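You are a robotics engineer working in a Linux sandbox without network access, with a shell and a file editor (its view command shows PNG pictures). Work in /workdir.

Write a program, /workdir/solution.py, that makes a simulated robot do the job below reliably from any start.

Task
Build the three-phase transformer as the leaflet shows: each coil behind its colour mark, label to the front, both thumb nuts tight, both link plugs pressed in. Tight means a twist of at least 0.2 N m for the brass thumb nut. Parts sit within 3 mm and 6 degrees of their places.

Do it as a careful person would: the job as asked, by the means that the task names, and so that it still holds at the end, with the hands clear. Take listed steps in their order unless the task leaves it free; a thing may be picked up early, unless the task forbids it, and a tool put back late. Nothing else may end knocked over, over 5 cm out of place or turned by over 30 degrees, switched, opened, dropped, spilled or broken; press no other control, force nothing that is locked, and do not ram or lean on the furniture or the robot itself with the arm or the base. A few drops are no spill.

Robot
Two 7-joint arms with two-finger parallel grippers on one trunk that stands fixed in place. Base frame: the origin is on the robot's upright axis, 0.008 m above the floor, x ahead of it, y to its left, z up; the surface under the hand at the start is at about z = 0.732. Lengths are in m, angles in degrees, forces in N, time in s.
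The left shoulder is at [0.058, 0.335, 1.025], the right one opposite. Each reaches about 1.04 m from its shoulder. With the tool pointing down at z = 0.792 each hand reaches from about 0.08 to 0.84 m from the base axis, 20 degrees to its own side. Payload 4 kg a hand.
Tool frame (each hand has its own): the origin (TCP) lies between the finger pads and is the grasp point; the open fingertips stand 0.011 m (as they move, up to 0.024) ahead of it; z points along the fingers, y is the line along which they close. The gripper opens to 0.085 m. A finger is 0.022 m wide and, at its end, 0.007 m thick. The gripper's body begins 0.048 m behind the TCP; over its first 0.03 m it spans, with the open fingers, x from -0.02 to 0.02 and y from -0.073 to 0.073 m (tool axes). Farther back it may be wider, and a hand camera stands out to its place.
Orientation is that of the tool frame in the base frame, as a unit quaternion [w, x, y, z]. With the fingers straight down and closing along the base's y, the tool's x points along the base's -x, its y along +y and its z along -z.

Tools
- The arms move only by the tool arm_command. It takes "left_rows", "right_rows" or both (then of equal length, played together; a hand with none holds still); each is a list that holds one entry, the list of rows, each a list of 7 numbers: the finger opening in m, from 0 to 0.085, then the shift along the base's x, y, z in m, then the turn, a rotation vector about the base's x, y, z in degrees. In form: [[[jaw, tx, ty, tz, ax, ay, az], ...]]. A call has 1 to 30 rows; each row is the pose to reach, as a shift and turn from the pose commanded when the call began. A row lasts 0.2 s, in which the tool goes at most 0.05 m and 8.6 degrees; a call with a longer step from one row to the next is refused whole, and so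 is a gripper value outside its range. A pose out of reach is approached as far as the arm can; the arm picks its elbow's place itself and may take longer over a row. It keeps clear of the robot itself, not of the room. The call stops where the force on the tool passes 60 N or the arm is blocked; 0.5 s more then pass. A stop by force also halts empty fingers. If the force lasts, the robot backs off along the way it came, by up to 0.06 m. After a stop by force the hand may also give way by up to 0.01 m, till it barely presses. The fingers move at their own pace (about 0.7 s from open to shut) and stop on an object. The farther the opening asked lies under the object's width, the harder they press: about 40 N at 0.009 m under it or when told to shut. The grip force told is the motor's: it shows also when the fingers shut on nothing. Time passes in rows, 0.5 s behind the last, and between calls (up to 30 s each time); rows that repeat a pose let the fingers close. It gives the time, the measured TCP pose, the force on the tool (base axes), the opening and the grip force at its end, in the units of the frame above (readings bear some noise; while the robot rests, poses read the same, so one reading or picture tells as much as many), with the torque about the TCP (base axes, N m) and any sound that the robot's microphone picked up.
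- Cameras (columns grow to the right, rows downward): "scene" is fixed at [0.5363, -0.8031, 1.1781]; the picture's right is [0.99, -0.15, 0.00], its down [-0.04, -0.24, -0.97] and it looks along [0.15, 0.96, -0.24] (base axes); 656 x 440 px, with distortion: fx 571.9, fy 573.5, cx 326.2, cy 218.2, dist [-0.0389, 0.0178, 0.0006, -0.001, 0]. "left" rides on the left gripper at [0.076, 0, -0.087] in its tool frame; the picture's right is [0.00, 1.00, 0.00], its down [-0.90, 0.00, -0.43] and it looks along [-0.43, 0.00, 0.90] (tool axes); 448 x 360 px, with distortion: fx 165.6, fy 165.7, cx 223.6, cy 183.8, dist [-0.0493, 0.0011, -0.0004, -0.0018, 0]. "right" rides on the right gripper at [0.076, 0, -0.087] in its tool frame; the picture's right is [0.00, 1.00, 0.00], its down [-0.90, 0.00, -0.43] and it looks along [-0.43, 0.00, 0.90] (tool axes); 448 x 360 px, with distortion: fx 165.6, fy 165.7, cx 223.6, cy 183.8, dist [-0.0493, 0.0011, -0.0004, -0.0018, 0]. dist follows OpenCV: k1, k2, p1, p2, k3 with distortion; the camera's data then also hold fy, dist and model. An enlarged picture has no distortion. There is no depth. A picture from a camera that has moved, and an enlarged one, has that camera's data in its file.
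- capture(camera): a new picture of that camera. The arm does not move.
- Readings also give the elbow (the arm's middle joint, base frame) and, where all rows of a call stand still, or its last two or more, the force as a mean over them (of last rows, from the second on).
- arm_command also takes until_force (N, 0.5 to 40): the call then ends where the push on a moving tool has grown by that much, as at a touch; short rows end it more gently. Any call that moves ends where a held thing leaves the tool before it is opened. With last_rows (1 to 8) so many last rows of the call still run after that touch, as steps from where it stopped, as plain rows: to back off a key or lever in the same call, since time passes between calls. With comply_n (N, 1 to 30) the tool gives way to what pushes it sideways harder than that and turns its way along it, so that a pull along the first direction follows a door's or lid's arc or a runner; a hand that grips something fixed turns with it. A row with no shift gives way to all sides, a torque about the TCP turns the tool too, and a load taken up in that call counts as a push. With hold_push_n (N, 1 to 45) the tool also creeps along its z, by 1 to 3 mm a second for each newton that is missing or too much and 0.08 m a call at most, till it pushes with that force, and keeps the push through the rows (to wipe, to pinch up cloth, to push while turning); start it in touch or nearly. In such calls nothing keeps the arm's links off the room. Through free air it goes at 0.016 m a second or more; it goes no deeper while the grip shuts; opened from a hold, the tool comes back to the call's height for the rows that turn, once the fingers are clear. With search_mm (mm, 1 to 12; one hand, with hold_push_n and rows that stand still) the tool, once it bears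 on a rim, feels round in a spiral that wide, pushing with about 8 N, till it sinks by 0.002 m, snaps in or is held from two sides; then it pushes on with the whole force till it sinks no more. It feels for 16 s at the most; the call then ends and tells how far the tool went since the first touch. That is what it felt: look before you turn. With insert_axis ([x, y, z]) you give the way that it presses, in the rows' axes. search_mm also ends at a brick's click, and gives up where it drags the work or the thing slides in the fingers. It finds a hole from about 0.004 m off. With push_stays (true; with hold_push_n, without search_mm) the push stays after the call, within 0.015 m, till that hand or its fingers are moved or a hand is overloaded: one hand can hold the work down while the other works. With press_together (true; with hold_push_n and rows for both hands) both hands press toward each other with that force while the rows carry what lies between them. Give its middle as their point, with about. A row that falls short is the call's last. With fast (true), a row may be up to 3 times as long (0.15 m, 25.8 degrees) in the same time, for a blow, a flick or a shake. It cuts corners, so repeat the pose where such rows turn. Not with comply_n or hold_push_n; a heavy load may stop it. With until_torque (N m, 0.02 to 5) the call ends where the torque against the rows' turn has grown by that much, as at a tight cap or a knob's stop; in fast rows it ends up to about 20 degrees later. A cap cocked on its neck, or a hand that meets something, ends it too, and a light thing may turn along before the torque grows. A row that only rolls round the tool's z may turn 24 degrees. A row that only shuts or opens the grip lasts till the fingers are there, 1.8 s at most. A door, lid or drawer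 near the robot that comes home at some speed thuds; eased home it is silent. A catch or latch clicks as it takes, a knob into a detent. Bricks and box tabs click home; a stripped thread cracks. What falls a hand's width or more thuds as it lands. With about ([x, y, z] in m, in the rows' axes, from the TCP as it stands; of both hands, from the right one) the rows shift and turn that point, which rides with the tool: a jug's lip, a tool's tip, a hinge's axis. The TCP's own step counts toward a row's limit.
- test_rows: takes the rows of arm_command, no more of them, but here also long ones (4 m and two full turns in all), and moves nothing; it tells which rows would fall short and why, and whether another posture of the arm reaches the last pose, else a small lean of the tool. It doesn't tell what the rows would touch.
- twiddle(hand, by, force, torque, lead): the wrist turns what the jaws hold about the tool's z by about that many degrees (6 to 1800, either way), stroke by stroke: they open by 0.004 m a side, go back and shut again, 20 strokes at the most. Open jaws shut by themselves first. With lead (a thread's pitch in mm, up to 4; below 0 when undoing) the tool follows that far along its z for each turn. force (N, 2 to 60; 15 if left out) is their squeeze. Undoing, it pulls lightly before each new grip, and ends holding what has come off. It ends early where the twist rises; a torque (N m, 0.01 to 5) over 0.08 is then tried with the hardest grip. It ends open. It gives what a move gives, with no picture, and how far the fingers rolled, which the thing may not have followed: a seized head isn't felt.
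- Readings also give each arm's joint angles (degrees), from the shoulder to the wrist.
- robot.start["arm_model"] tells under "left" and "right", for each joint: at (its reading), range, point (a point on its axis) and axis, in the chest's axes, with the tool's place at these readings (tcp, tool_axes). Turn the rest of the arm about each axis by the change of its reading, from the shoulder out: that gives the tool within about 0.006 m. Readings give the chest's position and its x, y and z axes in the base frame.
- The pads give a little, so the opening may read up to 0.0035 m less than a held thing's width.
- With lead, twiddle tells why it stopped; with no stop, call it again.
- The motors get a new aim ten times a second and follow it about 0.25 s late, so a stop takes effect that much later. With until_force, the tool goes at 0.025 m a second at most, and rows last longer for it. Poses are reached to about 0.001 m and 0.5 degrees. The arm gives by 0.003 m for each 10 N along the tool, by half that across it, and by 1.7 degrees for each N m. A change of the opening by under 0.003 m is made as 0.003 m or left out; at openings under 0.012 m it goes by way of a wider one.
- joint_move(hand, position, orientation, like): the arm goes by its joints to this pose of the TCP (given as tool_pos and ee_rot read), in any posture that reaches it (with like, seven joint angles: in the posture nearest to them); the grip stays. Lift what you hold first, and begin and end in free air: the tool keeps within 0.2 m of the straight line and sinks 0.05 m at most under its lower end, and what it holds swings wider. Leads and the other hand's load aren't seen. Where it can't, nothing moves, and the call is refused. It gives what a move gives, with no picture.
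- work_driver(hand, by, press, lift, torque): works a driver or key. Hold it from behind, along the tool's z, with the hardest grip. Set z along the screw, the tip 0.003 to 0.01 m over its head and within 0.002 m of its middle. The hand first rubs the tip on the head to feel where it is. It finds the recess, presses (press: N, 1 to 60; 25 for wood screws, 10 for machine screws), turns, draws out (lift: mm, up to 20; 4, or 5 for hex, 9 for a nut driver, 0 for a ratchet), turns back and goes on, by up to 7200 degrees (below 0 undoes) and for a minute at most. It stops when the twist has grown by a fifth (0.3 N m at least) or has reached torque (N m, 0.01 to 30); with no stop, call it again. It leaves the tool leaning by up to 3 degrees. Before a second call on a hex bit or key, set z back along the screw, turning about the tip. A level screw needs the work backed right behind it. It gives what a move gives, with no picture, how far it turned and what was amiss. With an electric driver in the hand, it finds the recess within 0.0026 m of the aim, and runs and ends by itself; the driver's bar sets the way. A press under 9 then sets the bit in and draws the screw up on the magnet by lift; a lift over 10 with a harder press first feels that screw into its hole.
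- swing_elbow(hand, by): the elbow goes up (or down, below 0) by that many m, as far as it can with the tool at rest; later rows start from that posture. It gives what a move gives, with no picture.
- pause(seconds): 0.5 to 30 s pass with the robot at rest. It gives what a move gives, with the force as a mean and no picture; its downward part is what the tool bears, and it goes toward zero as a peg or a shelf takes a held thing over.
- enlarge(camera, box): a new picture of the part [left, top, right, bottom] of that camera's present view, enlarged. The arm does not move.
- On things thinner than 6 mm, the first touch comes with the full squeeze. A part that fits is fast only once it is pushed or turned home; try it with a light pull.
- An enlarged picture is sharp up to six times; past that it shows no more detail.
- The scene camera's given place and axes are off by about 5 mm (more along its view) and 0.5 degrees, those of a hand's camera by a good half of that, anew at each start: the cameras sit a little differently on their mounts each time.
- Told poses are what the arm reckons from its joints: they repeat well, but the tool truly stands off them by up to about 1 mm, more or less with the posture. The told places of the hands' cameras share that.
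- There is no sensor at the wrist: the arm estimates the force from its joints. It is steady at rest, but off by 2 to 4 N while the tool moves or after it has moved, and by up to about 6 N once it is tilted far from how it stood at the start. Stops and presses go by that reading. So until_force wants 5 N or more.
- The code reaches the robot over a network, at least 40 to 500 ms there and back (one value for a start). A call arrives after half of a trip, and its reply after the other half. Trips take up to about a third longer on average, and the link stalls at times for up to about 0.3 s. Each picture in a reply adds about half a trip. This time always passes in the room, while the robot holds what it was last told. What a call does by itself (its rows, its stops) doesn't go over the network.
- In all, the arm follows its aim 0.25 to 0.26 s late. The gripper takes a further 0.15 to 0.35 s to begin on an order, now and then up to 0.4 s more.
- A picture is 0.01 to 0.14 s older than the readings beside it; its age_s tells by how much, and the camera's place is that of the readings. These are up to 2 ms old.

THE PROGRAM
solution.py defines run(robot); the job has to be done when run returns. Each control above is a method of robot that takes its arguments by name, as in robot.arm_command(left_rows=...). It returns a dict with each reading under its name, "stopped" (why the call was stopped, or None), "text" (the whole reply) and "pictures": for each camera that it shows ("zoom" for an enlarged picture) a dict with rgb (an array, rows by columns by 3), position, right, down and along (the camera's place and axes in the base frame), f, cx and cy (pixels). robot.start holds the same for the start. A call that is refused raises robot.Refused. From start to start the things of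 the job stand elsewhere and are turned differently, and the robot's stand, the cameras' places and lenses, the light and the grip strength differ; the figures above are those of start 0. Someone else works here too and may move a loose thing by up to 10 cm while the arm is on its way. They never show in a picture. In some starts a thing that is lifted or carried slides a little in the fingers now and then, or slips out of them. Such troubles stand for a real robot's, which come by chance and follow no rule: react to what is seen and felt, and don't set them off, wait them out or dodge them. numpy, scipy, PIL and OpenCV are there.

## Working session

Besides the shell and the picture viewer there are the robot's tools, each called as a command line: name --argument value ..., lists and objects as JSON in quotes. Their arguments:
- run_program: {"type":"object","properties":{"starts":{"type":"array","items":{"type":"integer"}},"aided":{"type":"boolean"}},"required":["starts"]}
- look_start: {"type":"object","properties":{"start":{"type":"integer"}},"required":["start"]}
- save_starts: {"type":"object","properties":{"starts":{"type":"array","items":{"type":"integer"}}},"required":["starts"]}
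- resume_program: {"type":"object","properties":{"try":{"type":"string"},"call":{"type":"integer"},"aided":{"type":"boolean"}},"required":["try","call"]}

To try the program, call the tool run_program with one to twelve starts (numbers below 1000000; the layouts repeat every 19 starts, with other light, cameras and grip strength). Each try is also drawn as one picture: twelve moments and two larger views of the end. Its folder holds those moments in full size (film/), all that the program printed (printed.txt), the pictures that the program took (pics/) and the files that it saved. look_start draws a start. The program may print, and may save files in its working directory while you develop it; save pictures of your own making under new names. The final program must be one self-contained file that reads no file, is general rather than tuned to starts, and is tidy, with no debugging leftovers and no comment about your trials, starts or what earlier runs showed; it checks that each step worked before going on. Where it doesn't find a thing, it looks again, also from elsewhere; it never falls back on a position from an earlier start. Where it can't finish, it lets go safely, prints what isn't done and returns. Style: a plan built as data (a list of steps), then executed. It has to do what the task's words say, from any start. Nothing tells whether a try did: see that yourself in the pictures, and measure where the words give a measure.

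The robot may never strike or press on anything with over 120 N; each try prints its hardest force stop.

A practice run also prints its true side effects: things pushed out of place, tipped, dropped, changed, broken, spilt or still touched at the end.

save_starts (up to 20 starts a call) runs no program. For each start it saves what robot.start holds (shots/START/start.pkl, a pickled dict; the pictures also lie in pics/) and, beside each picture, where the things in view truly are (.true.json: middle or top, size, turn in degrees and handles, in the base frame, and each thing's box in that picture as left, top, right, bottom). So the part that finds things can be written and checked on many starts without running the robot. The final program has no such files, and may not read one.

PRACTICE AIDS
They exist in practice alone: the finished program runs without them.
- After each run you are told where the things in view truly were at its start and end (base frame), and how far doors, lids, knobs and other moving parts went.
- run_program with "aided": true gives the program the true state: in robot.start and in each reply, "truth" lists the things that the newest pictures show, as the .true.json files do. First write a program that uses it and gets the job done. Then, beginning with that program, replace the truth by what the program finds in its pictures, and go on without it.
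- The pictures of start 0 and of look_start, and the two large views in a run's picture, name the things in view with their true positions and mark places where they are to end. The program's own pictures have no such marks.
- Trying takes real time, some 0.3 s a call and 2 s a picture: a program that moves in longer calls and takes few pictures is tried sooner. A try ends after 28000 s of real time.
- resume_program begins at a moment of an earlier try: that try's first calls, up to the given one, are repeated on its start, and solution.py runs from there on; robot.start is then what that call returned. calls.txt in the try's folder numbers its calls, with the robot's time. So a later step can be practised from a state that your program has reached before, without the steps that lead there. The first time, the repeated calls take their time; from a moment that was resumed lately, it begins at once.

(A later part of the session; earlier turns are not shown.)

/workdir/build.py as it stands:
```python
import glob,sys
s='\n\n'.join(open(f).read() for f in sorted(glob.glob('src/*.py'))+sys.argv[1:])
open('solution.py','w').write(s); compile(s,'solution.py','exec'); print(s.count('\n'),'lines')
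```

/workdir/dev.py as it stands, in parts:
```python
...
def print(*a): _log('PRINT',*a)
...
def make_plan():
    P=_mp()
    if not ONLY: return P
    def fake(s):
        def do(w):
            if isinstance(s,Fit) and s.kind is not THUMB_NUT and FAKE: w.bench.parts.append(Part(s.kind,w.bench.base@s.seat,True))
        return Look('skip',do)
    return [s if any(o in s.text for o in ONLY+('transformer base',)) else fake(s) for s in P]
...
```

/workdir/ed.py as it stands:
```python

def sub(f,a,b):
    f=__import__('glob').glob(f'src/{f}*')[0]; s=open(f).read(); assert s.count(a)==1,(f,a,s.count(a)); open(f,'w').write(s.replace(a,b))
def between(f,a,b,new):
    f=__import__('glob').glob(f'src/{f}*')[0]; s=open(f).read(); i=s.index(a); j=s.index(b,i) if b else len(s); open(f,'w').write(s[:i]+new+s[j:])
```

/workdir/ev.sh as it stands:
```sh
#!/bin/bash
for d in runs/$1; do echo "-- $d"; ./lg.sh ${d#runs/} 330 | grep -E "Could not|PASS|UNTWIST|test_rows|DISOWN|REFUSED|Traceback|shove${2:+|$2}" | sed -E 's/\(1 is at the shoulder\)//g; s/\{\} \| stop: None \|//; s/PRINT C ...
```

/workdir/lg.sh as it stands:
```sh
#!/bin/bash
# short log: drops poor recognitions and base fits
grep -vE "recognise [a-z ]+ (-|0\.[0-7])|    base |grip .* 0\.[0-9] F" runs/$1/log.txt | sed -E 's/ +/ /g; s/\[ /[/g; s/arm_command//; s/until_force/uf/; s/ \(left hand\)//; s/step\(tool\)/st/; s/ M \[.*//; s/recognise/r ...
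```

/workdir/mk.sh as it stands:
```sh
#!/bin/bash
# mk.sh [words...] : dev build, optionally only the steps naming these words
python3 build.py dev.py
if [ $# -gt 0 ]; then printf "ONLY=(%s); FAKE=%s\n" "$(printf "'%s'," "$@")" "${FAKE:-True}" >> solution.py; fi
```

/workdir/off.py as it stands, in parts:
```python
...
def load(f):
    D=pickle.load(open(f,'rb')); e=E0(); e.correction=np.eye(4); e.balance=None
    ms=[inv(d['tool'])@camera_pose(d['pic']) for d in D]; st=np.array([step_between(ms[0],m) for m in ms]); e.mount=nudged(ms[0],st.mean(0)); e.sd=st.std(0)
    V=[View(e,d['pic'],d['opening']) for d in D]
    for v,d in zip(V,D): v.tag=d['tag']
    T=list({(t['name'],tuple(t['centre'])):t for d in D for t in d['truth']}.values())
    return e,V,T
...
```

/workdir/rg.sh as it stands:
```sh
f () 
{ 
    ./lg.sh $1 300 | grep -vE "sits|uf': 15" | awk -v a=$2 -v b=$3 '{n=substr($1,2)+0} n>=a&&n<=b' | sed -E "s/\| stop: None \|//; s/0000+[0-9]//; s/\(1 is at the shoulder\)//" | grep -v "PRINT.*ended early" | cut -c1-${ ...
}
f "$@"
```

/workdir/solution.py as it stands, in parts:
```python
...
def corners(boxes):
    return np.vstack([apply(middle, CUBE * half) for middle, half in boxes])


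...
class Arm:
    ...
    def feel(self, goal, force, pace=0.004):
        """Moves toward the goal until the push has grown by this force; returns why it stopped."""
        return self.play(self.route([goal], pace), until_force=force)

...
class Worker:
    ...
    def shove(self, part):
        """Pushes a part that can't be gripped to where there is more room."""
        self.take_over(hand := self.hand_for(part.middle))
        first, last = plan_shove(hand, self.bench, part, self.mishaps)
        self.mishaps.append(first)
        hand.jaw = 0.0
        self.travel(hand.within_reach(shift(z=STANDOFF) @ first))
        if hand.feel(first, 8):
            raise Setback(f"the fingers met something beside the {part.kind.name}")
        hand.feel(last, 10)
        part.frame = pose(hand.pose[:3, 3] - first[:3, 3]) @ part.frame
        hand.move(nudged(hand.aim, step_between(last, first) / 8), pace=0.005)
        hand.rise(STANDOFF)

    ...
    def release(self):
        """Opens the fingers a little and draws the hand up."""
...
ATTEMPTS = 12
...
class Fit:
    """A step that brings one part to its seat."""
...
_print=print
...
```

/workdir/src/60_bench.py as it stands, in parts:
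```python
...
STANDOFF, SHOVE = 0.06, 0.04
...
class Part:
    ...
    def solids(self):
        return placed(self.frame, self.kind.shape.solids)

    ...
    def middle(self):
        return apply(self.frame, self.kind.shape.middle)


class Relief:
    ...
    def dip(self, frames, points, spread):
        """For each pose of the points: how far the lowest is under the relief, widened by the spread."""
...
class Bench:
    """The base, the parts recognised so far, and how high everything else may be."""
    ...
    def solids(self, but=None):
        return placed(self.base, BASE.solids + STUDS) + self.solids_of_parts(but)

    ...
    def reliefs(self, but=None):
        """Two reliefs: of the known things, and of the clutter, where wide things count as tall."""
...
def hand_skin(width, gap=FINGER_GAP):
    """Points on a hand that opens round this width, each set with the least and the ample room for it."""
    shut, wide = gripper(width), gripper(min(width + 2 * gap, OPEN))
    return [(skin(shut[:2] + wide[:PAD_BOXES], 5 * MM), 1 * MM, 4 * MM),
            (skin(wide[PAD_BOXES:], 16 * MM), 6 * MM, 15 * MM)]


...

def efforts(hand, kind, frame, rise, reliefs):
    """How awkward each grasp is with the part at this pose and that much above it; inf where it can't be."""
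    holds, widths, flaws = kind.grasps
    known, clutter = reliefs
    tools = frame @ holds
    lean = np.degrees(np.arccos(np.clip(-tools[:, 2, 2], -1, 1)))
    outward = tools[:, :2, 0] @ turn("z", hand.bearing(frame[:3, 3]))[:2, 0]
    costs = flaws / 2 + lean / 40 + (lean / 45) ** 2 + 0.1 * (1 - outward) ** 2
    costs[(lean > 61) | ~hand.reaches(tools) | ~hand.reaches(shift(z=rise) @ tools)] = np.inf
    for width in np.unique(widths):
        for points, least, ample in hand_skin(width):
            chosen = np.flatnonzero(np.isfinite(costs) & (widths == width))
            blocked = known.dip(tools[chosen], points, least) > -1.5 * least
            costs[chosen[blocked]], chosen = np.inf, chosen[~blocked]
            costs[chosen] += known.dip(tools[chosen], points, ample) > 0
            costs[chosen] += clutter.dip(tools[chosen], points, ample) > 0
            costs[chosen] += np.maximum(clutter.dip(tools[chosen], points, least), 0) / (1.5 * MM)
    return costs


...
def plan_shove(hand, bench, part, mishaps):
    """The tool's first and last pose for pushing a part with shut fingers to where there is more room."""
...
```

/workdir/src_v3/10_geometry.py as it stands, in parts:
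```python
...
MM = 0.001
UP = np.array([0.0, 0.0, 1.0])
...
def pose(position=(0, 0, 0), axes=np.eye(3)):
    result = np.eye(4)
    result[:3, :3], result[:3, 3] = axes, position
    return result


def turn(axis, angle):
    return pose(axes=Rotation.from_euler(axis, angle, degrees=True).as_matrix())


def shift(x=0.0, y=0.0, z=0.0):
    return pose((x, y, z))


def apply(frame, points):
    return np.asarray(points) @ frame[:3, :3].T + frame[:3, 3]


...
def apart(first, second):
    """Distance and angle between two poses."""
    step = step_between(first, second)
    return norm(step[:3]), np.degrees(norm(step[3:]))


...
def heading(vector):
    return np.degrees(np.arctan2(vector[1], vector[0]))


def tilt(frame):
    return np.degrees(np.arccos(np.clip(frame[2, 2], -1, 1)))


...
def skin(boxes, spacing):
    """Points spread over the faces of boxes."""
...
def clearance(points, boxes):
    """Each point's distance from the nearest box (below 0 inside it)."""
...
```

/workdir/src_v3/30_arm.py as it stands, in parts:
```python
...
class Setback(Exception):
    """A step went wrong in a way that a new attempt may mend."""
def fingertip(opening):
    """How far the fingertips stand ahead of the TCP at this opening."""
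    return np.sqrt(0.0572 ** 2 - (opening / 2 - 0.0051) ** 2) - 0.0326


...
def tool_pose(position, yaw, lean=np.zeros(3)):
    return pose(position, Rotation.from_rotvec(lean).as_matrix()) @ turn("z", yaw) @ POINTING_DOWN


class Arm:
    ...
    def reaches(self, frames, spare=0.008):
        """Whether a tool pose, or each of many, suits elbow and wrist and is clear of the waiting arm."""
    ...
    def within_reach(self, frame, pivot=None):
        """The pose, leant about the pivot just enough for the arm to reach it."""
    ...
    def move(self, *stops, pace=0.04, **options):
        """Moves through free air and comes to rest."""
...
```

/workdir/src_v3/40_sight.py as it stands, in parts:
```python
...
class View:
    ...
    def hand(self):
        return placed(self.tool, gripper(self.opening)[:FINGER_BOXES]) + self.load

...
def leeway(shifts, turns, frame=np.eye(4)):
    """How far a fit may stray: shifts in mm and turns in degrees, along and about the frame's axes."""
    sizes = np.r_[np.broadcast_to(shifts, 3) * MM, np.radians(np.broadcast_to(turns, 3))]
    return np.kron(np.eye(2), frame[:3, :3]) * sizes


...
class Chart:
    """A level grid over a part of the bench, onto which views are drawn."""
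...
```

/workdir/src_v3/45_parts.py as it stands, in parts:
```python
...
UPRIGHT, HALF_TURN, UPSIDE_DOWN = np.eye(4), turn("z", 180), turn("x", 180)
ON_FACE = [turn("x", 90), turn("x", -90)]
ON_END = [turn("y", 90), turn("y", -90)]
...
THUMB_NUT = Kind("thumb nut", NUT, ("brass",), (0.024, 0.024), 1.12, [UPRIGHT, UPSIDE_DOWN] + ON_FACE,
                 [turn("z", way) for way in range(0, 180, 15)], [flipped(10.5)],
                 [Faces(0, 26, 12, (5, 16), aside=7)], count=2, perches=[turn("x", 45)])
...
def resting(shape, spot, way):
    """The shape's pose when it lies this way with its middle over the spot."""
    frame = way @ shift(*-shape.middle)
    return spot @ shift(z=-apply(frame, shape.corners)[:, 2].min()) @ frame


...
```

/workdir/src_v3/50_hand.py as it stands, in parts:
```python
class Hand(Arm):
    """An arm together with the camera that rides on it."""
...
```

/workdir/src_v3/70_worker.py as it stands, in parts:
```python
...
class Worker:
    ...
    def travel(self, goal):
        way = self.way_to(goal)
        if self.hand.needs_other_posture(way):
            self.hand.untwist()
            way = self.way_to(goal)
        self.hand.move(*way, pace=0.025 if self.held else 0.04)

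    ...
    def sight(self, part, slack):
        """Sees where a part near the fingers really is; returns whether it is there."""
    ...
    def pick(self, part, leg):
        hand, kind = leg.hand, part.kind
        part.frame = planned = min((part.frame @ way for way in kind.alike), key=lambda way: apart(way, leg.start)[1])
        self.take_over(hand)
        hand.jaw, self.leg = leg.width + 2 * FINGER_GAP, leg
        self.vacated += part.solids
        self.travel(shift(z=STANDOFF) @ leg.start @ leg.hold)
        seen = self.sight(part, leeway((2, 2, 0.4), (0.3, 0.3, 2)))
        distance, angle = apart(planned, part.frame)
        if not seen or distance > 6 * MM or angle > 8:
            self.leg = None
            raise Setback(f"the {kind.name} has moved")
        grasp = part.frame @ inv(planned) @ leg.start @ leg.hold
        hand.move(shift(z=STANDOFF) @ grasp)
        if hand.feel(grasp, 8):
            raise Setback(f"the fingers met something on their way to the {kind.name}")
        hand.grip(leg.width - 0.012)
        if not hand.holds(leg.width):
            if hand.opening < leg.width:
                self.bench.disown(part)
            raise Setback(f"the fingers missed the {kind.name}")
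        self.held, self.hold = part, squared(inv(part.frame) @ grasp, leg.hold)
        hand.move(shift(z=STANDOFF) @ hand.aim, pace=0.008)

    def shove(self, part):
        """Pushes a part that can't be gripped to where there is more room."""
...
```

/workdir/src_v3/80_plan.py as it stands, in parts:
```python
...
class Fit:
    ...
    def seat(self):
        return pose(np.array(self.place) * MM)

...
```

View /workdir/tmp/a.png

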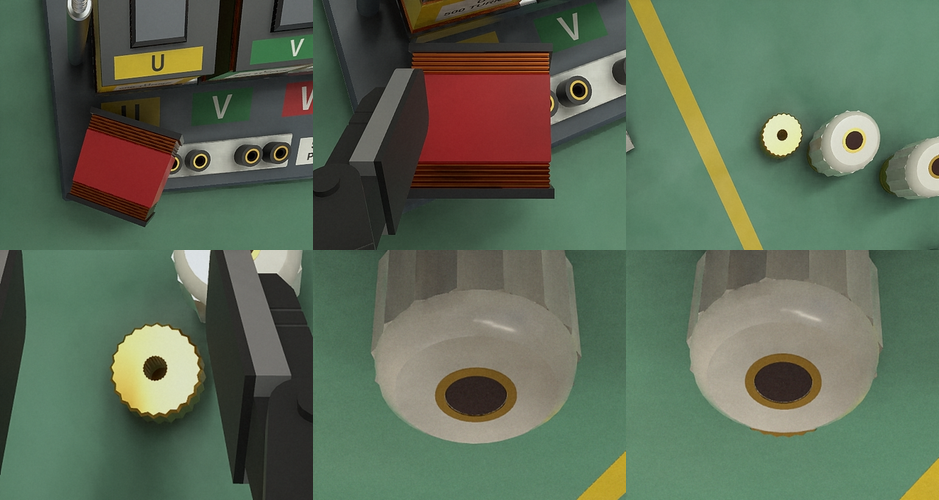

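```bash
cd /workdir && python3 - <<'E'
from ed import *
sub('60','''def efforts(hand,''','''def drawn_back(tools, distance):
    """A tool pose, or each of many, moved up as steeply as the pads can slide along the faces between them."""
    across = tools[..., :3, 1]
    way, result = UP - across * across[..., 2:], tools.copy()
    result[..., :3, 3] += distance * way / np.maximum(norm(way, axis=-1, keepdims=True), 1e-9)
    return result


def efforts(hand,''')
sub('60','''    tools = frame @ holds
    lean =''','''    tools = frame @ holds
    raised = drawn_back(tools, rise)
    lean =''')
sub('60','~hand.reaches(shift(z=rise) @ tools)]','~hand.reaches(raised)]')
sub('60','''            blocked = known.dip(tools[chosen], points, least) > -1.5 * least
''','''            blocked = np.maximum(*(known.dip(each[chosen], points, least) for each in (tools, raised))) > -1.5 * least
''')
sub('70','self.travel(shift(z=STANDOFF) @ leg.start @ leg.hold)','self.travel(drawn_back(leg.start @ leg.hold, STANDOFF))')
sub('70','hand.move(shift(z=STANDOFF) @ grasp)','hand.move(drawn_back(grasp, STANDOFF))')
sub('70','''        seen = self.sight(part, leeway((2, 2, 0.4), (0.3, 0.3, 2)))
        distance, angle = apart(planned, part.frame)
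        if not seen or distance > 6 * MM or angle > 8:
''','''        if not self.sight(part, leeway((2, 2, 0.4), (0.3, 0.3, 2))):
            raise Setback(f"the {kind.name} isn't seen under the fingers")
        distance, angle = apart(planned, part.frame)
        if distance > 6 * MM or angle > 8:
''')
E
cat off.py | head -30
cat > t15.py <<'E'
from off import *
import types,time,collections
st=pickle.load(open('shots/1/start.pkl','rb')); rob=types.SimpleNamespace(start=st)
hands=[Hand(rob,'left'),Hand(rob,'right')]
def bench_at(x,y,yaw,upto):
    b=Bench.__new__(Bench); b.base=pose((x,y,.74))@turn('z',yaw); b.level=.74; b.parts=[]
    b.chart=Chart(b.base,(-0.64, 0.5), (-0.4, 0.44)); b.origin=pose(b.chart.points[0,0],b.base[:3,:3]); b.clutter=np.zeros(b.chart.points.shape[:2],np.float32)
    fits=[s for s in make_plan() if isinstance(s,Fit)]
    for s in fits[:upto]: b.parts.append(Part(s.kind,b.base@s.seat@shift(z=-.006*(s.kind is THUMB_NUT)),True))
    return b,fits[upto]
def cases(upto,n,ways,seed=0):
    rng=np.random.default_rng(seed)
    while n:
        b,step=bench_at(*[(.552,.246,-87),(.70,.37,-78),(.68,.075,-104)][n%3],upto); K=step.kind
        x,y,yaw,w=rng.uniform(-105,105),rng.uniform(-70,-10),rng.uniform(0,360),rng.integers(len(ways))
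        p=Part(K,resting(K.shape,b.base@shift(x*MM,y*MM,14*MM),turn('z',yaw)@ways[w]))
        if clearance(skin(p.solids,.003)+1e-4*UP,b.solids()).min()<0: continue
        b.parts.append(p); n-=1
        yield b,step,p,(round(x),round(y),round(yaw),int(w))
if __name__=='__main__':
  for upto,ways,n in ((8,ON_FACE*2+ON_END,40),(6,[UPRIGHT,UPSIDE_DOWN],16)):
    c=collections.Counter(); bad=[]; t=0
    for b,step,p,d in cases(upto,n,ways):
        R=b.reliefs(p)
        if any(np.isfinite(efforts(hands[0],p.kind,p.frame@w,STANDOFF,R)).any() for w in p.kind.alike): c['leg']+=1; continue
        t0=time.time()
        try: r=plan_shove(hands[0],b,p,[]); c['shove']+=1; L=inv(b.base); print(d,'way',round(heading((L@r[1]-L@r[0])[:3,3])),'lean',round(180-tilt(r[0])),'tip z',round(apply(L@r[0],(0,0,fingertip(0)))[2]*1e3),end=' | ')
        except Setback: c['none']+=1; bad.append(d)
        t=time.time()-t0
    print('\n',step.text,dict(c),bad,round(t,1))
E
./mk.sh; time python3 t15.py
```

```text
import glob,pickle,time
exec(''.join(open(f).read()+'\n\n' for f in sorted(glob.glob('src/[0-6]*.py'))))
from PIL import Image
np.set_printoptions(precision=2,suppress=True,linewidth=200)
class E0: pass
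def load(f):
    D=pickle.load(open(f,'rb')); e=E0(); e.correction=np.eye(4); e.balance=None
    ms=[inv(d['tool'])@camera_pose(d['pic']) for d in D]; st=np.array([step_between(ms[0],m) for m in ms]); e.mount=nudged(ms[0],st.mean(0)); e.sd=st.std(0)
    V=[View(e,d['pic'],d['opening']) for d in D]
    for v,d in zip(V,D): v.tag=d['tag']
    T=list({(t['name'],tuple(t['centre'])):t for d in D for t in d['truth']}.values())
    return e,V,T
def tp(t): return pose([*t['centre'][:2],t['foot_top_z'][0]])@turn('z',t['yaw'])
def mmdeg(s): return np.r_[s[:3]*1e3,np.degrees(s[3:])]
def overlay(v,items,sc=1.0,blockers=()):
    im=cv2.resize(v.rgb,None,fx=sc,fy=sc,interpolation=cv2.INTER_CUBIC)
    for shape,f in items:
        eye=v.camera[:3,3]; P=apply(f,shape.outline(apply(inv(f),eye))[:,:3]); P=P[~hidden(eye,P,placed(f,shape.solids),-0.00025)&~hidden(eye,P,v.hand+list(blockers))]
        for q in v.project(P):
            if abs(q).max()<2000: cv2.circle(im,tuple(int(round(w*16)) for w in (q+.5)*sc-.5),13,(255,0,255),-1,cv2.LINE_AA,4)
    return im
def sheet(ims,cols,name='tmp/a.png',sc=1):
    ims=[cv2.resize(i,None,fx=sc,fy=sc,interpolation=cv2.INTER_AREA) for i in ims]
    while len(ims)%cols: ims.append(ims[0]*0)
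    Image.fromarray(np.vstack([np.hstack(ims[i:i+cols]) for i in range(0,len(ims),cols)])).save(name)
KINDS={'iron yoke':IRON_YOKE,'clamp bar':CLAMP_BAR,'brass thumb nut':THUMB_NUT,'link plug':LINK_PLUG}|{c+' coil':COILS[c] for c in LIMB_X}
def ready(f):
    e,V,T=load(f); b=tp([t for t in T if t['name']=='transformer base'][0]); e.tint=mat_tint([v.rgb for v in V[:6]])
    return e,V,T,fit_mount([v for v in V if v.tag=='base'],e,b,[])
def undump(f):
2082 linesTraceback (most recent call last):
  File "/workdir/t15.py", line 23, in <module>
    for b,step,p,d in cases(upto,n,ways):
                      ~~~~~^^^^^^^^^^^^^
  File "/workdir/t15.py", line 14, in cases
    b,step=bench_at(*[(.552,.246,-87),(.70,.37,-78),(.68,.075,-104)][n%3],upto); K=step.kind
           ~~~~~~~~^^^^^^^^^^^^^^^^^^^^^^^^^^^^^^^^^^^^^^^^^^^^^^^^^^^^^^^^^^^^
  File "/workdir/t15.py", line 8, in bench_at
    fits=[s for s in make_plan() if isinstance(s,Fit)]
                     ^^^^^^^^^
NameError: name 'make_plan' is not defined

real	0m0.753s
user	0m0.747s
sys	0m0.097s
```

```bash
cd /workdir && sed -i 's/src\/\[0-6\]/src\/[0-8]/' off.py && time python3 t15.py
```

```text
(-81, -26, 334, 5) way -177 lean 23 tip z 41 | (-91, -49, 155, 5) way 147 lean 0 tip z 25 | (-47, -28, 340, 4) way -168 lean 23 tip z 41 | (22, -31, 329, 5) way 179 lean 23 tip z 33 | (70, -47, 117, 0) way -42 lean 23 tip z 23 | (61, -22, 116, 3) way -177 lean 23 tip z 21 | (76, -28, 106, 2) way -3 lean 23 tip z 21 | 
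 press the right link plug in {'leg': 25, 'none': 8, 'shove': 7} [(-79, -30, 233, 1), (-77, -27, 189, 2), (-1, -38, 283, 4), (-18, -26, 256, 5), (68, -45, 299, 0), (56, -36, 34, 1), (39, -21, 323, 5), (68, -38, 293, 3)] 1.6
(-10, -22, 83, 1) way -3 lean 23 tip z 20 | 
 put the right thumb nut on its stud {'leg': 14, 'shove': 1, 'none': 1} [(104, -13, 166, 1)] 1.6
real	0m27.972s
user	0m28.003s
sys	0m0.259s
```

```bash
cd /workdir && python3 - <<'E'
from ed import *
between('60','def plan_shove(',None,'''def plan_shove(hand, bench, part, mishaps):
    """The tool's first and last pose for pushing a part with shut fingers to where there is more room."""
    known, clutter = bench.reliefs(part)
    (pads, _, _), (links, _, _) = hand_skin(0, 0)
    body, shoves = skin(part.solids, 4 * MM), []
    top = body[:, 2].max()
    heights = np.linspace(body[:, 2].min() + 3 * MM, top - 4 * MM, 4)

    def dip(relief, tools):
        return max(relief.dip(tools, points, room).max() + room for points, room in ((pads, MM), (links, 4 * MM)))

    for yaw in range(0, 360, 15):
        way = turn("z", yaw)[:3, 0]
        slides = np.array([pose(length * way) for length in np.linspace(0, SHOVE, 9)])
        scrapes = known.dip(slides, body, 0)
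        slides = slides[np.maximum.accumulate(scrapes) < max(scrapes[0], 0) + 2 * MM]
        if len(slides) < 3:
            continue
        cramped = sum(relief.dip(slides[-1:], body, room)[0] for relief in (known, clutter) for room in (0.012, 0.024))
        remote = abs(norm((apply(slides[-1], part.middle) - hand.shoulder)[:2]) - 0.5)
        for roll, lean, height in itertools.product((0, 90), (0, -0.4, 0.4, -0.75, 0.75), heights):
            first = tool_pose((*part.middle[:2], height), yaw + roll, lean * bench.base[:3, 0]) @ shift(z=-fingertip(0))
            tips = apply(first, pads)
            first = pose(((body @ way).min() - (tips[tips[:, 2] < top] @ way).max() - 2 * MM) * way) @ first
            tools = slides @ hand.within_reach(first)
            if hand.reaches(tools, 0).all() and dip(known, tools) < 0:
                tried = sum(apart(tools[0], tool)[0] < 0.01 for tool in mishaps)
                risk = 5 * max(dip(clutter, tools), 0) + height + 0.01 * abs(lean) + 0.02 * tried
                shoves.append((cramped + 0.1 * remote + risk - 0.003 * len(slides), tools[0], tools[-1]))
    if not shoves:
        raise Setback(f"there is no way to take the {part.kind.name}")
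    return min(shoves, key=lambda shove: shove[0])[1:]
''')
E
sed -i "s/'lean',round(180-tilt(r\[0\])),/'len',round(apart(*r)[0]*1e3),'lean',round(180-tilt(r[0])),/" t15.py; time python3 t15.py
```

```text
(-79, -30, 233, 1) way -33 len 20 lean 23 tip z 21 | (-77, -27, 189, 2) way -16 len 20 lean 23 tip z 21 | (-1, -38, 283, 4) way 132 len 10 lean 23 tip z 33 | (-81, -26, 334, 5) way -177 len 40 lean 23 tip z 41 | (-91, -49, 155, 5) way 147 len 40 lean 0 tip z 25 | (68, -45, 299, 0) way 138 len 10 lean 0 tip z 17 | (-47, -28, 340, 4) way -168 len 40 lean 23 tip z 41 | (22, -31, 329, 5) way -16 len 15 lean 23 tip z 33 | (70, -47, 117, 0) way -57 len 40 lean 23 tip z 21 | (61, -22, 116, 3) way -177 len 40 lean 23 tip z 21 | (76, -28, 106, 2) way -18 len 40 lean 43 tip z 23 | (39, -21, 323, 5) way -168 len 40 lean 43 tip z 33 | (68, -38, 293, 3) way -31 len 40 lean 23 tip z 21 | 
 press the right link plug in {'leg': 25, 'shove': 13, 'none': 2} [(-18, -26, 256, 5), (56, -36, 34, 1)] 0.8
(-10, -22, 83, 1) way -3 len 40 lean 23 tip z 20 | (104, -13, 166, 1) way -147 len 40 lean 43 tip z 23 | 
 put the right thumb nut on its stud {'leg': 14, 'shove': 2} [] 0.5
real	0m17.062s
user	0m17.152s
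sys	0m0.226s
```

```bash
cd /workdir && python3 - <<'E'
from ed import *
between('60','def plan_shove(',None,'''def shove_starts(bench, part, yaw):
    """Poses from which shut fingers can move a part toward this heading: behind it, or bearing on its top."""
    body, way = corners(part.solids), turn("z", yaw)[:3, 0]
    low, top, pads = body[:, 2].min(), body[:, 2].max(), hand_skin(0, 0)[0][0]
    for roll, lean in itertools.product((0, 90), (0, -0.4, 0.4, -0.75, 0.75)):
        tool = tool_pose((*part.middle[:2], 0), yaw + roll, lean * bench.base[:3, 0]) @ shift(z=-fingertip(0))
        tips = apply(tool, pads)
        for height in np.linspace(low + 3 * MM, top - 4 * MM, 4):
            behind = (body @ way).min() - (tips[tips[:, 2] + height < top] @ way).max() - 2 * MM
            yield pose(behind * way + height * UP) @ tool, height - low + 0.01 * abs(lean)
        if not lean:
            yield shift(z=top - 2.5 * MM) @ tool, 2 * (top - low)


def plan_shove(hand, bench, part, mishaps):
    """The tool's first and last pose for sliding a part to where there is more room."""
    known, clutter = bench.reliefs(part)
    (pads, _, _), (links, _, _) = hand_skin(0, 0)
    body, shoves = skin(part.solids, 4 * MM), []

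    def dip(relief, tools):
        return max(relief.dip(tools, points, room).max() + room for points, room in ((pads, MM), (links, 4 * MM)))

    for yaw in range(0, 360, 15):
        slides = np.array([turn("z", yaw) @ shift(length) @ turn("z", -yaw) for length in np.linspace(0, SHOVE, 9)])
        scrapes = known.dip(slides, body, 0)
        slides = slides[np.maximum.accumulate(scrapes) < max(scrapes[0], 0) + 2 * MM]
        if len(slides) < 3:
            continue
        cramped = sum(relief.dip(slides[-1:], body, room)[0] for relief in (known, clutter) for room in (0.012, 0.024))
        remote = abs(norm((apply(slides[-1], part.middle) - hand.shoulder)[:2]) - 0.5)
        for first, flaw in shove_starts(bench, part, yaw):
            tools = slides @ hand.within_reach(first, apply(first, fingertip(0) * UP))
            if hand.reaches(tools, 0).all() and dip(known, tools) < 0:
                tried = sum(apart(tools[0], tool)[0] < 0.01 for tool in mishaps)
                risk = flaw + 5 * max(dip(clutter, tools), 0) + 0.05 * tried
                shoves.append((cramped + 0.1 * remote + risk - 0.003 * len(slides), tools[0], tools[-1]))
    if not shoves:
        raise Setback(f"there is no way to take the {part.kind.name}")
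    return min(shoves, key=lambda shove: shove[0])[1:]
''')
sub('70','''        if hand.feel(first, 8):
            raise Setback(f"the fingers met something beside''','''        hand.feel(first, 8)
        if apart(first, hand.pose)[0] > 4 * MM:
            raise Setback(f"the fingers met something beside''')
sub('70','"""Pushes a part that can\'t be gripped to where there is more room."""','"""Slides a part that can\'t be gripped to where there is more room."""')
E
time python3 t15.py
cat > tight.py <<'E'
# practice only: lays each plug into a tight spot on the base first
_ins=Fit.insert; _laid=set()
def _insert(s,w,seat):
    if s.text in _laid: return _ins(s,w,seat)
    _laid.add(s.text); rng=_S.setdefault('rng',np.random.default_rng(int(abs(w.bench.base.sum())*1e6))); h=w.hand
    f=w.bench.base@shift(np.sign(s.place[0])*rng.uniform(.056,.072),rng.uniform(-.036,-.028),.019)@turn('z',90+rng.uniform(-35,35))@turn('x',rng.choice([-12,12]))
    w.travel(h.within_reach(shift(z=.1)@f@w.hold)); h.feel(f@w.hold,6); w.release(); raise Setback('TEST LAID')
Fit.insert=_insert; ATTEMPTS=4
_co2=carry_out
def carry_out(worker,step,*a):
    if not _co2(worker,step,*a): _print('FAILED',step.text)
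    return True
E
./mk.sh plug; cat tight.py >> solution.py
```

```text
(-79, -30, 233, 1) way -33 len 20 lean 23 tip z 21 | (-77, -27, 189, 2) way -16 len 20 lean 23 tip z 21 | (-1, -38, 283, 4) way 132 len 10 lean 23 tip z 33 | (-81, -26, 334, 5) way -177 len 40 lean 23 tip z 41 | (-91, -49, 155, 5) way 147 len 40 lean 0 tip z 25 | (68, -45, 299, 0) way -72 len 40 lean 0 tip z 25 | (-47, -28, 340, 4) way -168 len 40 lean 23 tip z 41 | (22, -31, 329, 5) way -16 len 15 lean 23 tip z 33 | (70, -47, 117, 0) way -57 len 40 lean 23 tip z 21 | (61, -22, 116, 3) way -177 len 40 lean 23 tip z 21 | (76, -28, 106, 2) way -18 len 40 lean 43 tip z 23 | (39, -21, 323, 5) way -168 len 40 lean 43 tip z 33 | (68, -38, 293, 3) way -31 len 40 lean 23 tip z 21 | 
 press the right link plug in {'leg': 25, 'shove': 13, 'none': 2} [(-18, -26, 256, 5), (56, -36, 34, 1)] 0.7
(-10, -22, 83, 1) way -3 len 40 lean 23 tip z 20 | (104, -13, 166, 1) way -147 len 40 lean 43 tip z 23 | 
 put the right thumb nut on its stud {'leg': 14, 'shove': 2} [] 0.5
2098 lines
real	0m16.613s
user	0m16.711s
sys	0m0.234s
```

run_program --starts '[1,2,4,6,9,13]' --aided true

```text
start 1: the program ran to its end; ended at 745 s after 358 calls; force stops 0; side effects: none; picture: runs/037_start1/film.png
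truly, at the start (base frame, m): yellow coil middle [0.565, 0.49, 0.776], turned -94.0 degrees; green coil middle [0.657, 0.499, 0.776], turned -124.0 degrees; red coil middle [0.456, 0.418, 0.776], turned -103.0 degrees; iron yoke middle [0.577, 0.649, 0.762], turned 105.0 degrees; clamp bar middle [0.708, 0.245, 0.757], turned -95.0 degrees; brass thumb nut middle [0.618, 0.068, 0.758], turned 151.0 degrees; link plug middle [0.513, 0.058, 0.776], turned -87.0 degrees; brass thumb nut middle [0.715, 0.044, 0.758], turned -89.0 degrees; link plug middle [0.563, 0.061, 0.776], turned -87.0 degrees; blue plug-in relay middle [0.517, -0.185, 0.77], turned -79.0 degrees; orange plug-in relay middle [0.588, -0.181, 0.77], turned -97.0 degrees; fuse cartridge middle [0.661, -0.177, 0.775], turned -87.0 degrees; orange plug-in relay middle [0.513, -0.121, 0.77], turned -93.0 degrees; burnt coil middle [0.604, -0.838, 0.767], turned -79.0 degrees; blue plug-in relay middle [0.585, -0.117, 0.77], turned -82.0 degrees; porcelain fuse cap middle [0.734, -0.173, 0.77], turned -87.0 degrees
truly, at the end (base frame, m): yellow coil middle [0.565, 0.49, 0.776], turned -94.0 degrees; green coil middle [0.657, 0.499, 0.776], turned -124.0 degrees; red coil middle [0.456, 0.418, 0.776], turned -103.0 degrees; iron yoke middle [0.577, 0.649, 0.762], turned 105.0 degrees; clamp bar middle [0.708, 0.245, 0.757], turned -95.0 degrees; brass thumb nut middle [0.618, 0.068, 0.758], turned 151.0 degrees; link plug middle [0.501, 0.27, 0.787], turned -87.0 degrees; brass thumb nut middle [0.715, 0.044, 0.758], turned -89.0 degrees; link plug middle [0.504, 0.216, 0.787], turned 93.0 degrees; transformer base middle [0.552, 0.246, 0.817], turned -87.0 degrees; green practice plug middle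 [0.098, 0.685, 0.756], turned 3.0 degrees; blue plug-in relay middle [0.517, -0.185, 0.77], turned -79.0 degrees
[358 p95 t745] PRINT The transformer is built. | setbacks 4 real 755

start 2: the program ran to its end; ended at 590 s after 307 calls; force stops 0; side effects: none; picture: runs/037_start2/film.png
truly, at the start (base frame, m): yellow coil middle [0.639, 0.477, 0.762], turned 94.0 degrees; green coil middle [0.733, 0.428, 0.762], turned -131.0 degrees; red coil middle [0.549, 0.483, 0.762], turned -109.0 degrees; iron yoke middle [0.658, 0.592, 0.748], turned -33.0 degrees; clamp bar middle [0.73, 0.236, 0.743], turned -110.0 degrees; brass thumb nut middle [0.633, 0.072, 0.744], turned -95.0 degrees; link plug middle [0.535, 0.077, 0.762], turned -90.0 degrees; brass thumb nut middle [0.73, 0.045, 0.744], turned -76.0 degrees; link plug middle [0.585, 0.077, 0.762], turned -90.0 degrees; transformer base middle [0.586, 0.262, 0.803], turned -90.0 degrees
truly, at the end (base frame, m): yellow coil middle [0.639, 0.477, 0.762], turned 94.0 degrees; green coil middle [0.733, 0.428, 0.762], turned -131.0 degrees; red coil middle [0.549, 0.483, 0.762], turned -109.0 degrees; iron yoke middle [0.658, 0.592, 0.748], turned -33.0 degrees; clamp bar middle [0.73, 0.236, 0.743], turned -110.0 degrees; brass thumb nut middle [0.633, 0.072, 0.744], turned -95.0 degrees; link plug middle [0.536, 0.235, 0.772], turned -90.0 degrees; brass thumb nut middle [0.73, 0.045, 0.744], turned -76.0 degrees; link plug middle [0.537, 0.289, 0.772], turned -90.0 degrees; green practice plug middle [0.161, 0.729, 0.742], turned 0.0 degrees; transformer base middle [0.586, 0.261, 0.803], turned -90.0 degrees
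[307 p76 t590] PRINT The transformer is built. | setbacks 2 real 603

start 4: the program ran to its end; ended at 771 s after 396 calls; force stops 0; side effects: none; picture: runs/037_start4/film.png
truly, at the start (base frame, m): yellow coil middle [0.568, 0.449, 0.758], turned -78.0 degrees; green coil middle [0.648, 0.486, 0.758], turned -143.0 degrees; red coil middle [0.41, 0.31, 0.758], turned -75.0 degrees; iron yoke middle [0.511, 0.577, 0.744], turned -137.0 degrees; clamp bar middle [0.722, 0.287, 0.74], turned -90.0 degrees; brass thumb nut middle [0.753, 0.115, 0.74], turned -179.0 degrees; link plug middle [0.532, 0.07, 0.759], turned -84.0 degrees; brass thumb nut middle [0.641, 0.04, 0.74], turned -77.0 degrees; link plug middle [0.582, 0.075, 0.759], turned -84.0 degrees; blue plug-in relay middle [0.549, -0.173, 0.753], turned -76.0 degrees; transformer base middle [0.562, 0.259, 0.8], turned -84.0 degrees; orange plug-in relay middle [0.62, -0.165, 0.753], turned -94.0 degrees; burnt coil middle [0.67, -0.82, 0.749], turned -76.0 degrees
truly, at the end (base frame, m): yellow coil middle [0.568, 0.449, 0.758], turned -78.0 degrees; green coil middle [0.648, 0.486, 0.758], turned -143.0 degrees; red coil middle [0.41, 0.31, 0.758], turned -75.0 degrees; iron yoke middle [0.511, 0.577, 0.744], turned -137.0 degrees; clamp bar middle [0.722, 0.287, 0.74], turned -90.0 degrees; brass thumb nut middle [0.753, 0.115, 0.74], turned -179.0 degrees; link plug middle [0.515, 0.227, 0.769], turned 96.0 degrees; brass thumb nut middle [0.641, 0.04, 0.74], turned -77.0 degrees; link plug middle [0.509, 0.281, 0.769], turned 96.0 degrees; transformer base middle [0.562, 0.259, 0.8], turned -84.0 degrees
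[396 p103 t771] PRINT The transformer is built. | setbacks 4 real 709

start 6: the program ran to its end; ended at 523 s after 264 calls; force stops 1, the hardest at 60 N; side effects: none; picture: runs/037_start6/film.png
truly, at the start (base frame, m): yellow coil middle [0.608, 0.406, 0.766], turned -88.0 degrees; green coil middle [0.748, 0.409, 0.766], turned -119.0 degrees; red coil middle [0.468, 0.422, 0.766], turned -86.0 degrees; iron yoke middle [0.387, 0.371, 0.752], turned 83.0 degrees; clamp bar middle [0.742, 0.209, 0.747], turned 63.0 degrees; brass thumb nut middle [0.64, 0.067, 0.748], turned -79.0 degrees; link plug middle [0.535, 0.027, 0.766], turned -88.0 degrees; brass thumb nut middle [0.622, -0.029, 0.748], turned -63.0 degrees; link plug middle [0.585, 0.028, 0.766], turned -88.0 degrees; green terminal block middle [0.529, -0.087, 0.755], turned -82.0 degrees; orange plug-in relay middle [0.531, -0.153, 0.76], turned -94.0 degrees; blue plug-in relay middle [0.532, -0.217, 0.76], turned -80.0 degrees; orange terminal block middle [0.601, -0.084, 0.755], turned -95.0 degrees; blue plug-in relay middle [0.603, -0.15, 0.76], turned -83.0 degrees; orange plug-in relay middle [0.604, -0.214, 0.76], turned -98.0 degrees; fuse cartridge middle [0.674, -0.084, 0.765], turned -88.0 degrees
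truly, at the end (base frame, m): yellow coil middle [0.608, 0.406, 0.766], turned -88.0 degrees; green coil middle [0.748, 0.409, 0.766], turned -119.0 degrees; red coil middle [0.468, 0.422, 0.766], turned -86.0 degrees; iron yoke middle [0.387, 0.371, 0.752], turned 83.0 degrees; clamp bar middle [0.742, 0.209, 0.747], turned 63.0 degrees; brass thumb nut middle [0.64, 0.067, 0.748], turned -79.0 degrees; link plug middle [0.557, 0.201, 0.761], turned -85.0 degrees; brass thumb nut middle [0.622, -0.029, 0.748], turned -63.0 degrees; link plug middle [0.529, 0.239, 0.776], turned -88.0 degrees; green practice plug middle [0.137, 0.665, 0.746], turned 2.0 degrees; blue plug-in relay middle [0.532, -0.217, 0.76], turned -80.0 degrees
FAILED press the right link plug in
[264 p63 t523] PRINT The transformer is built. | setbacks 5 real 527

start 9: the program ran to its end; ended at 823 s after 379 calls; force stops 0; side effects: none; picture: runs/037_start9/film.png
truly, at the start (base frame, m): yellow coil middle [0.594, 0.419, 0.773], turned -78.0 degrees; green coil middle [0.722, 0.356, 0.773], turned -85.0 degrees; red coil middle [0.465, 0.379, 0.773], turned 40.0 degrees; iron yoke middle [0.699, 0.5, 0.759], turned 13.0 degrees; clamp bar middle [0.693, 0.144, 0.754], turned -91.0 degrees; brass thumb nut middle [0.64, -0.001, 0.755], turned -99.0 degrees; link plug middle [0.523, 0.016, 0.773], turned -89.0 degrees; brass thumb nut middle [0.746, 0.027, 0.755], turned -107.0 degrees; link plug middle [0.573, 0.017, 0.773], turned -89.0 degrees; blue plug-in relay middle [0.517, -0.227, 0.767], turned -81.0 degrees; transformer base middle [0.57, 0.202, 0.814], turned -89.0 degrees; orange plug-in relay middle [0.589, -0.226, 0.767], turned -99.0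 degrees
truly, at the end (base frame, m): yellow coil middle [0.594, 0.419, 0.773], turned -78.0 degrees; green coil middle [0.722, 0.356, 0.773], turned -85.0 degrees; red coil middle [0.465, 0.379, 0.773], turned 40.0 degrees; iron yoke middle [0.699, 0.5, 0.759], turned 13.0 degrees; clamp bar middle [0.693, 0.144, 0.754], turned -91.0 degrees; brass thumb nut middle [0.64, -0.001, 0.755], turned -99.0 degrees; link plug middle [0.521, 0.174, 0.783], turned 91.0 degrees; brass thumb nut middle [0.746, 0.027, 0.755], turned -107.0 degrees; link plug middle [0.52, 0.228, 0.783], turned 91.0 degrees; green practice plug middle [0.135, 0.66, 0.753], turned 1.0 degrees; blue plug-in relay middle [0.517, -0.227, 0.767], turned -81.0 degrees
[379 p96 t823] PRINT The transformer is built. | setbacks 3 real 791

start 13: the program ran to its end; ended at 784 s after 369 calls; force stops 0; side effects: none; picture: runs/037_start13/film.png
truly, at the start (base frame, m): yellow coil middle [0.587, 0.461, 0.763], turned -79.0 degrees; green coil middle [0.726, 0.49, 0.763], turned -77.0 degrees; red coil middle [0.508, 0.463, 0.763], turned -93.0 degrees; iron yoke middle [0.389, 0.419, 0.749], turned -38.0 degrees; clamp bar middle [0.726, 0.331, 0.745], turned -63.0 degrees; brass thumb nut middle [0.758, 0.108, 0.745], turned -107.0 degrees; link plug middle [0.551, 0.06, 0.764], turned -85.0 degrees; brass thumb nut middle [0.678, 0.01, 0.745], turned -81.0 degrees; link plug middle [0.601, 0.064, 0.764], turned -85.0 degrees; blue plug-in relay middle [0.563, -0.183, 0.758], turned -77.0 degrees; orange plug-in relay middle [0.635, -0.177, 0.758], turned -95.0 degrees; transformer base middle [0.584, 0.248, 0.805], turned -85.0 degrees; orange plug-in relay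 middle [0.557, -0.119, 0.758], turned -91.0 degrees; fuse cartridge middle [0.707, -0.17, 0.762], turned -85.0 degrees
truly, at the end (base frame, m): yellow coil middle [0.587, 0.461, 0.763], turned -79.0 degrees; green coil middle [0.726, 0.49, 0.763], turned -77.0 degrees; red coil middle [0.508, 0.463, 0.763], turned -93.0 degrees; iron yoke middle [0.389, 0.419, 0.749], turned -38.0 degrees; clamp bar middle [0.726, 0.331, 0.745], turned -63.0 degrees; brass thumb nut middle [0.758, 0.108, 0.745], turned -107.0 degrees; link plug middle [0.537, 0.217, 0.774], turned 95.0 degrees; brass thumb nut middle [0.678, 0.01, 0.745], turned -81.0 degrees; link plug middle [0.5, 0.185, 0.744], turned -166.0 degrees; green practice plug middle [0.114, 0.672, 0.744], turned 5.0 degrees
FAILED press the left link plug in
[369 p103 t784] PRINT The transformer is built. | setbacks 5 real 745
```

```bash
cd /workdir && for d in runs/037_*; do echo "-- $d"; grep -E "Could not|shove|'until_force': 10|60 N|passed" $d/log.txt | sed -E "s/ +/ /g; s/PRINT Could not press the//; s/link plug( in)?/plug/g; s/ t[0-9]+\]/]/; s/arm_command \{'until_force': 10\} \| stop://; s/ M \[.*//; s/; the commanded.*//" | awk '{k=$0; gsub(/[-0-9. ]/,"",k)} k!=p{print} {p=k}' | cut -c1-140; done
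```

```text
-- runs/037_start1
[62 p17]  left plug: TEST LAID
[76 p21] shove [523.9 254.1 792.8] [513.6 292.7 792.8] part [523.7 290.7 769.9] 0.4s
[81 p21]  None | [513.6 293.6 793.5] F [0.4, -2.0, -0.5]
[155 p42]  left plug: the plug has slid too far in the fingers
[262 p69]  right plug: TEST LAID
[290 p76]  right plug: a move ended early (stopped in row 3 (left hand): the held thing left the tool
-- runs/037_start13
[61 p17]  left plug: a move ended early (stopped in row 13 (left hand): the held thing left the tool
[162 p54]  left plug: the plug doesn't line up
[194 p61]  left plug: a move ended early (stopped in row 10 (left hand): the held thing left the tool
[220 p66]  right plug: TEST LAID
[234 p70] shove [552.3 247.6 780.1] [552.3 207.6 780.1] part [568.8 219.5 766.8] 0.4s
[239 p70]  None | [551.8 207.1 780.5] F [1.3, 2.0, 0.4]
-- runs/037_start2
[69 p19]  left plug: TEST LAID
[83 p23] shove [555.4 350.9 778.4] [555.4 310.9 778.4] part [564.9 315.2 757.7] 0.4s
[87 p23]  row 7 (left hand): TOUCH | [556.6 334.9 778.6] F [2.3, 2.1, -0.1]
[101 p27] shove [554.5 341.7 785.5] [554.5 301.7 785.5] part [564. 308.6 757.9] 0.4s
[105 p27]  row 6 (left hand): TOUCH | [554.8 332.7 785.7] F [3.6, 2.0, 0.6]
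[119 p31] shove [554.2 271. 779. ] [554.2 311. 779. ] part [563.7 307.8 758.3] 0.4s
[124 p31]  None | [553.7 310.8 779. ] F [3.1, -0.8, -0.9]
[213 p53]  right plug: TEST LAID
[227 p57] shove [554.9 209.1 776.6] [544.5 170.5 776.6] part [562.5 175.4 756.3] 0.4s
[232 p57]  None | [544.9 170.4 776.7] F [3.4, 3.8, 0.8]
-- runs/037_start4
[108 p31]  left plug: TEST LAID
[199 p53]  right plug: TEST LAID
[213 p57] shove [534.8 227.2 778. ] [524.5 188.5 778. ] part [534.4 191.2 753.3] 0.3s
[217 p57]  None | [524.3 188.1 778.3] F [-0.1, 1.2, 3.1]
[241 p62]  right plug: a move ended early (stopped in row 13 (left hand): the held thing left the tool
-- runs/037_start6
[65 p17]  left plug: TEST LAID
[79 p21] shove [546.3 283.7 788.7] [506.3 283.7 788.7] part [546.3 283.7 760.3] 0.4s
[84 p21]  row 7 (left hand): TOUCH | [528.7 284. 790.5] F [0.4, -0.6, 3.6]
[99 p25] shove [550. 250.8 783. ] [530. 285.4 783. ] part [540.7 283.5 760.1] 0.4s
[104 p25]  None | [529.8 285.5 784.2] F [-0.2, -1.7, 4.6]
[198 p47]  right plug: TEST LAID
[212 p51] shove [544.4 145.6 786.4] [544.4 180.6 786.4] part [553.9 180.6 767.6] 0.2s
[217 p51]  row 7 (left hand): the force on the tool passed its limit at 60 N (the readings are from after the stop) | [544.4 165.1 788.3] F 
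[232 p55]  right plug: there is no way to take the plug
-- runs/037_start9
[65 p17]  left plug: TEST LAID
[79 p21] shove [538.9 251.4 789.8] [528.6 290. 789.8] part [539. 286.8 766.8] 0.4s
[84 p21]  None | [528.9 290. 789.8] F [0.7, -1.0, -0.2]
[99 p25] shove [531. 275.3 787.8] [531. 315.3 787.8] part [540.4 308.4 766.9] 0.5s
[103 p25]  None | [531. 315.4 787.7] F [0.4, -1.8, 0.5]
[174 p44]  left plug: the plug isn't seen under the fingers
[267 p69]  right plug: TEST LAID
[281 p73] shove [534.4 107.7 787.7] [534.4 147.7 787.7] part [543.8 140.5 766.8] 0.6s
[285 p73]  row 5 (left hand): TOUCH | [534.4 111.8 788.3] F [-0.2, -1.3, 0.1]
[300 p77] shove [535.4 176.5 790.1] [535.4 136.5 790.1] part [544.9 140.7 767.2] 0.4s
[304 p77]  row 11 (left hand): TOUCH | [535.2 135.9 793. ] F [-0.1, 2.4, 5.3]
```

```bash
cd /workdir && ./rg.sh 037_start6 205 232 170 | grep -E "inspect|leg|60 N"; ./rg.sh 037_start13 44 196 150 | grep -vE "rec (plug|plug holder)" | head -60
```

```text
[212 p51 t422] inspect plug 1.64 err [0.9 0.6 -0.4] dyaw -180 tilt 89/90
[212 p51 t422] leg NONE
[217 p51 t439]  {'uf': 10} | stop: row 7: the force on the tool passed its limit at 60 N (the readings are from after the stop) | [544.4 165.1 788.3] F [-1.7, -0.1, -0.7]
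[232 p55 t464] inspect plug 1.60 err [0.2 0.2 0.5] dyaw 180 tilt 80/79
[232 p55 t464] leg NONE
[44 p14 t60] ===== press the left plug in
[50 p16 t67] leg left last tips [-0. 2.8 14. ] w 0.031 | pick lean 15 roll -148 tipped 0 | put lean 15 roll -167 3.5s
[54 p17 t95] fol plug 1.77 col 0.90 st [-0.1 -0.3 -0.6 -0.2 -0.1 -0.1] err [-0.3 0.4 0.5] dyaw -180 tilt 0/0
[57 p17 t103] grip 19.0 -> 30.8 48.9 F [-0.1 0.9 1.2]
[61 p17 t114]  {} | stop: row 13: the held thing left the tool | {'heard': 'thud'} [552.6 259.7 923.3] F [-0.9, -0.2, 0.5]
[69 p19 t125] nothing at [551.1 256.7 757.5]
[75 p21 t132] nothing at [575.9 62.2 747. ]
[93 p27 t159] survey
[106 p31 t186] fol plug 1.71 col 0.93 st [0. 0. -0.2 0. 0. 0.1] err [-0.2 0.7 0.2] dyaw -180 tilt 90/90
[106 p31 t186] inspect plug 1.71 err [-0.2 0.7 0.2] dyaw -180 tilt 90/90
[106 p31 t186] leg left via [387.1 118.5 746.5] tilt 90 tips [0. -2. 23.3] w 0.031 | pick lean 7 roll 29 tipped 180 | put lean 8 roll -53 9.0s
[109 p32 t202] fol plug 1.78 col 0.93 st [0. -0. -0.1 -0.1 0.2 -0.1] err [-0.1 0.7 0.2] dyaw 0 tilt 90/90
[112 p32 t210] grip 19.0 -> 30.8 48.9 F [1. -0.7 2.1]
[117 p34 t216] fol plug 1.73 col 0.82 st [-0.5 0. -0.3 0.1 -0.3 -0.2] err [0.6 0.2 0.5] dyaw 1 tilt 89/89
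[118 p34 t219]  {} | stop: row 3: the held thing left the tool | [385.1 138.8 807.4] F [1.5, 1.4, 2.7]
[132 p38 t243] fol plug 1.58 col 0.95 st [-0. -0. -0.5 0. 0. 0.1] err [-0.2 0.1 0.5] dyaw 180 tilt 90/90
[132 p38 t243] inspect plug 1.58 err [-0.2 0.1 0.5] dyaw 180 tilt 90/90
[132 p38 t243] leg left last tips [-0. 4. 20.] w 0.031 | pick lean 52 roll -82 tipped 180 | put lean 38 roll -166 8.4s
[135 p39 t259] fol plug 1.69 col 0.93 st [0. 0.4 0.1 0.1 -0.1 -0.1] err [-0.6 0.2 0.5] dyaw -0 tilt 90/90
[138 p39 t267] grip 19.0 -> 30.8 48.9 F [-1.2 -2.3 1.3]
[144 p41 t277] fol plug 1.67 col 0.81 st [1.9 -0.1 3.7 0.2 0.8 0.1] err [-0.7 -0. -0.1] dyaw 0 tilt 1/1
[148 p44 t281] fol plug 1.56 col 0.80 st [0. 0.1 -0.9 -0.4 -2.4 -0.2] err [-0.9 0. 1.4] dyaw 1 tilt 2/1
[152 p47 t285] fol plug 1.61 col 0.81 st [-0.1 -0. 0.9 0.1 2.4 -0.1] err [-1. -0.5 0.9] dyaw 1 tilt 2/2
[156 p50 t288] fol plug 1.62 col 0.82 st [0.2 -0. -0.7 0.1 2.6 0.1] err [-1.2 0.2 0.6] dyaw -0 tilt 3/0
[160 p53 t292] fol plug 1.59 col 0.85 st [-0.3 -0. 0.8 -0. -2.5 -0. ] err [-0.7 -0.3 0. ] dyaw 0 tilt 3/2
[162 p54 t296] PRINT Could not press the left plug in: the link plug doesn't line up
[168 p56 t306] fol plug 1.76 col 0.80 st [0. 0. -0.1 0. 0. 0. ] err [-0.6 0.5 0.2] dyaw 1 tilt 90/90
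[170 p56 t312]  {'uf': 6} | stop: row 12: TOUCH | [394.1 158.7 763.9] F [-0.8, -0.7, 1.8]
[185 p60 t338] fol plug 1.71 col 0.95 st [-0. -0. -0.3 0. 0. -0. ] err [-0.1 0.3 0.3] dyaw 0 tilt 90/90
[185 p60 t338] inspect plug 1.71 err [-0.1 0.3 0.3] dyaw 0 tilt 90/90
[185 p60 t338] leg left last tips [-0. 4. 20.] w 0.031 | pick lean 53 roll -81 tipped 0 | put lean 38 roll -166 8.7s
[188 p61 t354] fol plug 1.73 col 0.93 st [-0. 0.4 0.1 -0. 0. -0. ] err [-0.5 0.4 0.2] dyaw 0 tilt 90/90
[191 p61 t361] grip 19.0 -> 30.8 48.6 F [-1.5 0.5 3.5]
[194 p61 t367]  {} | stop: row 10: the held thing left the tool | [444.3 204.8 830.1] F [1.0, -0.1, 0.7]
[194 p61 t367] ===== press the right plug in
```

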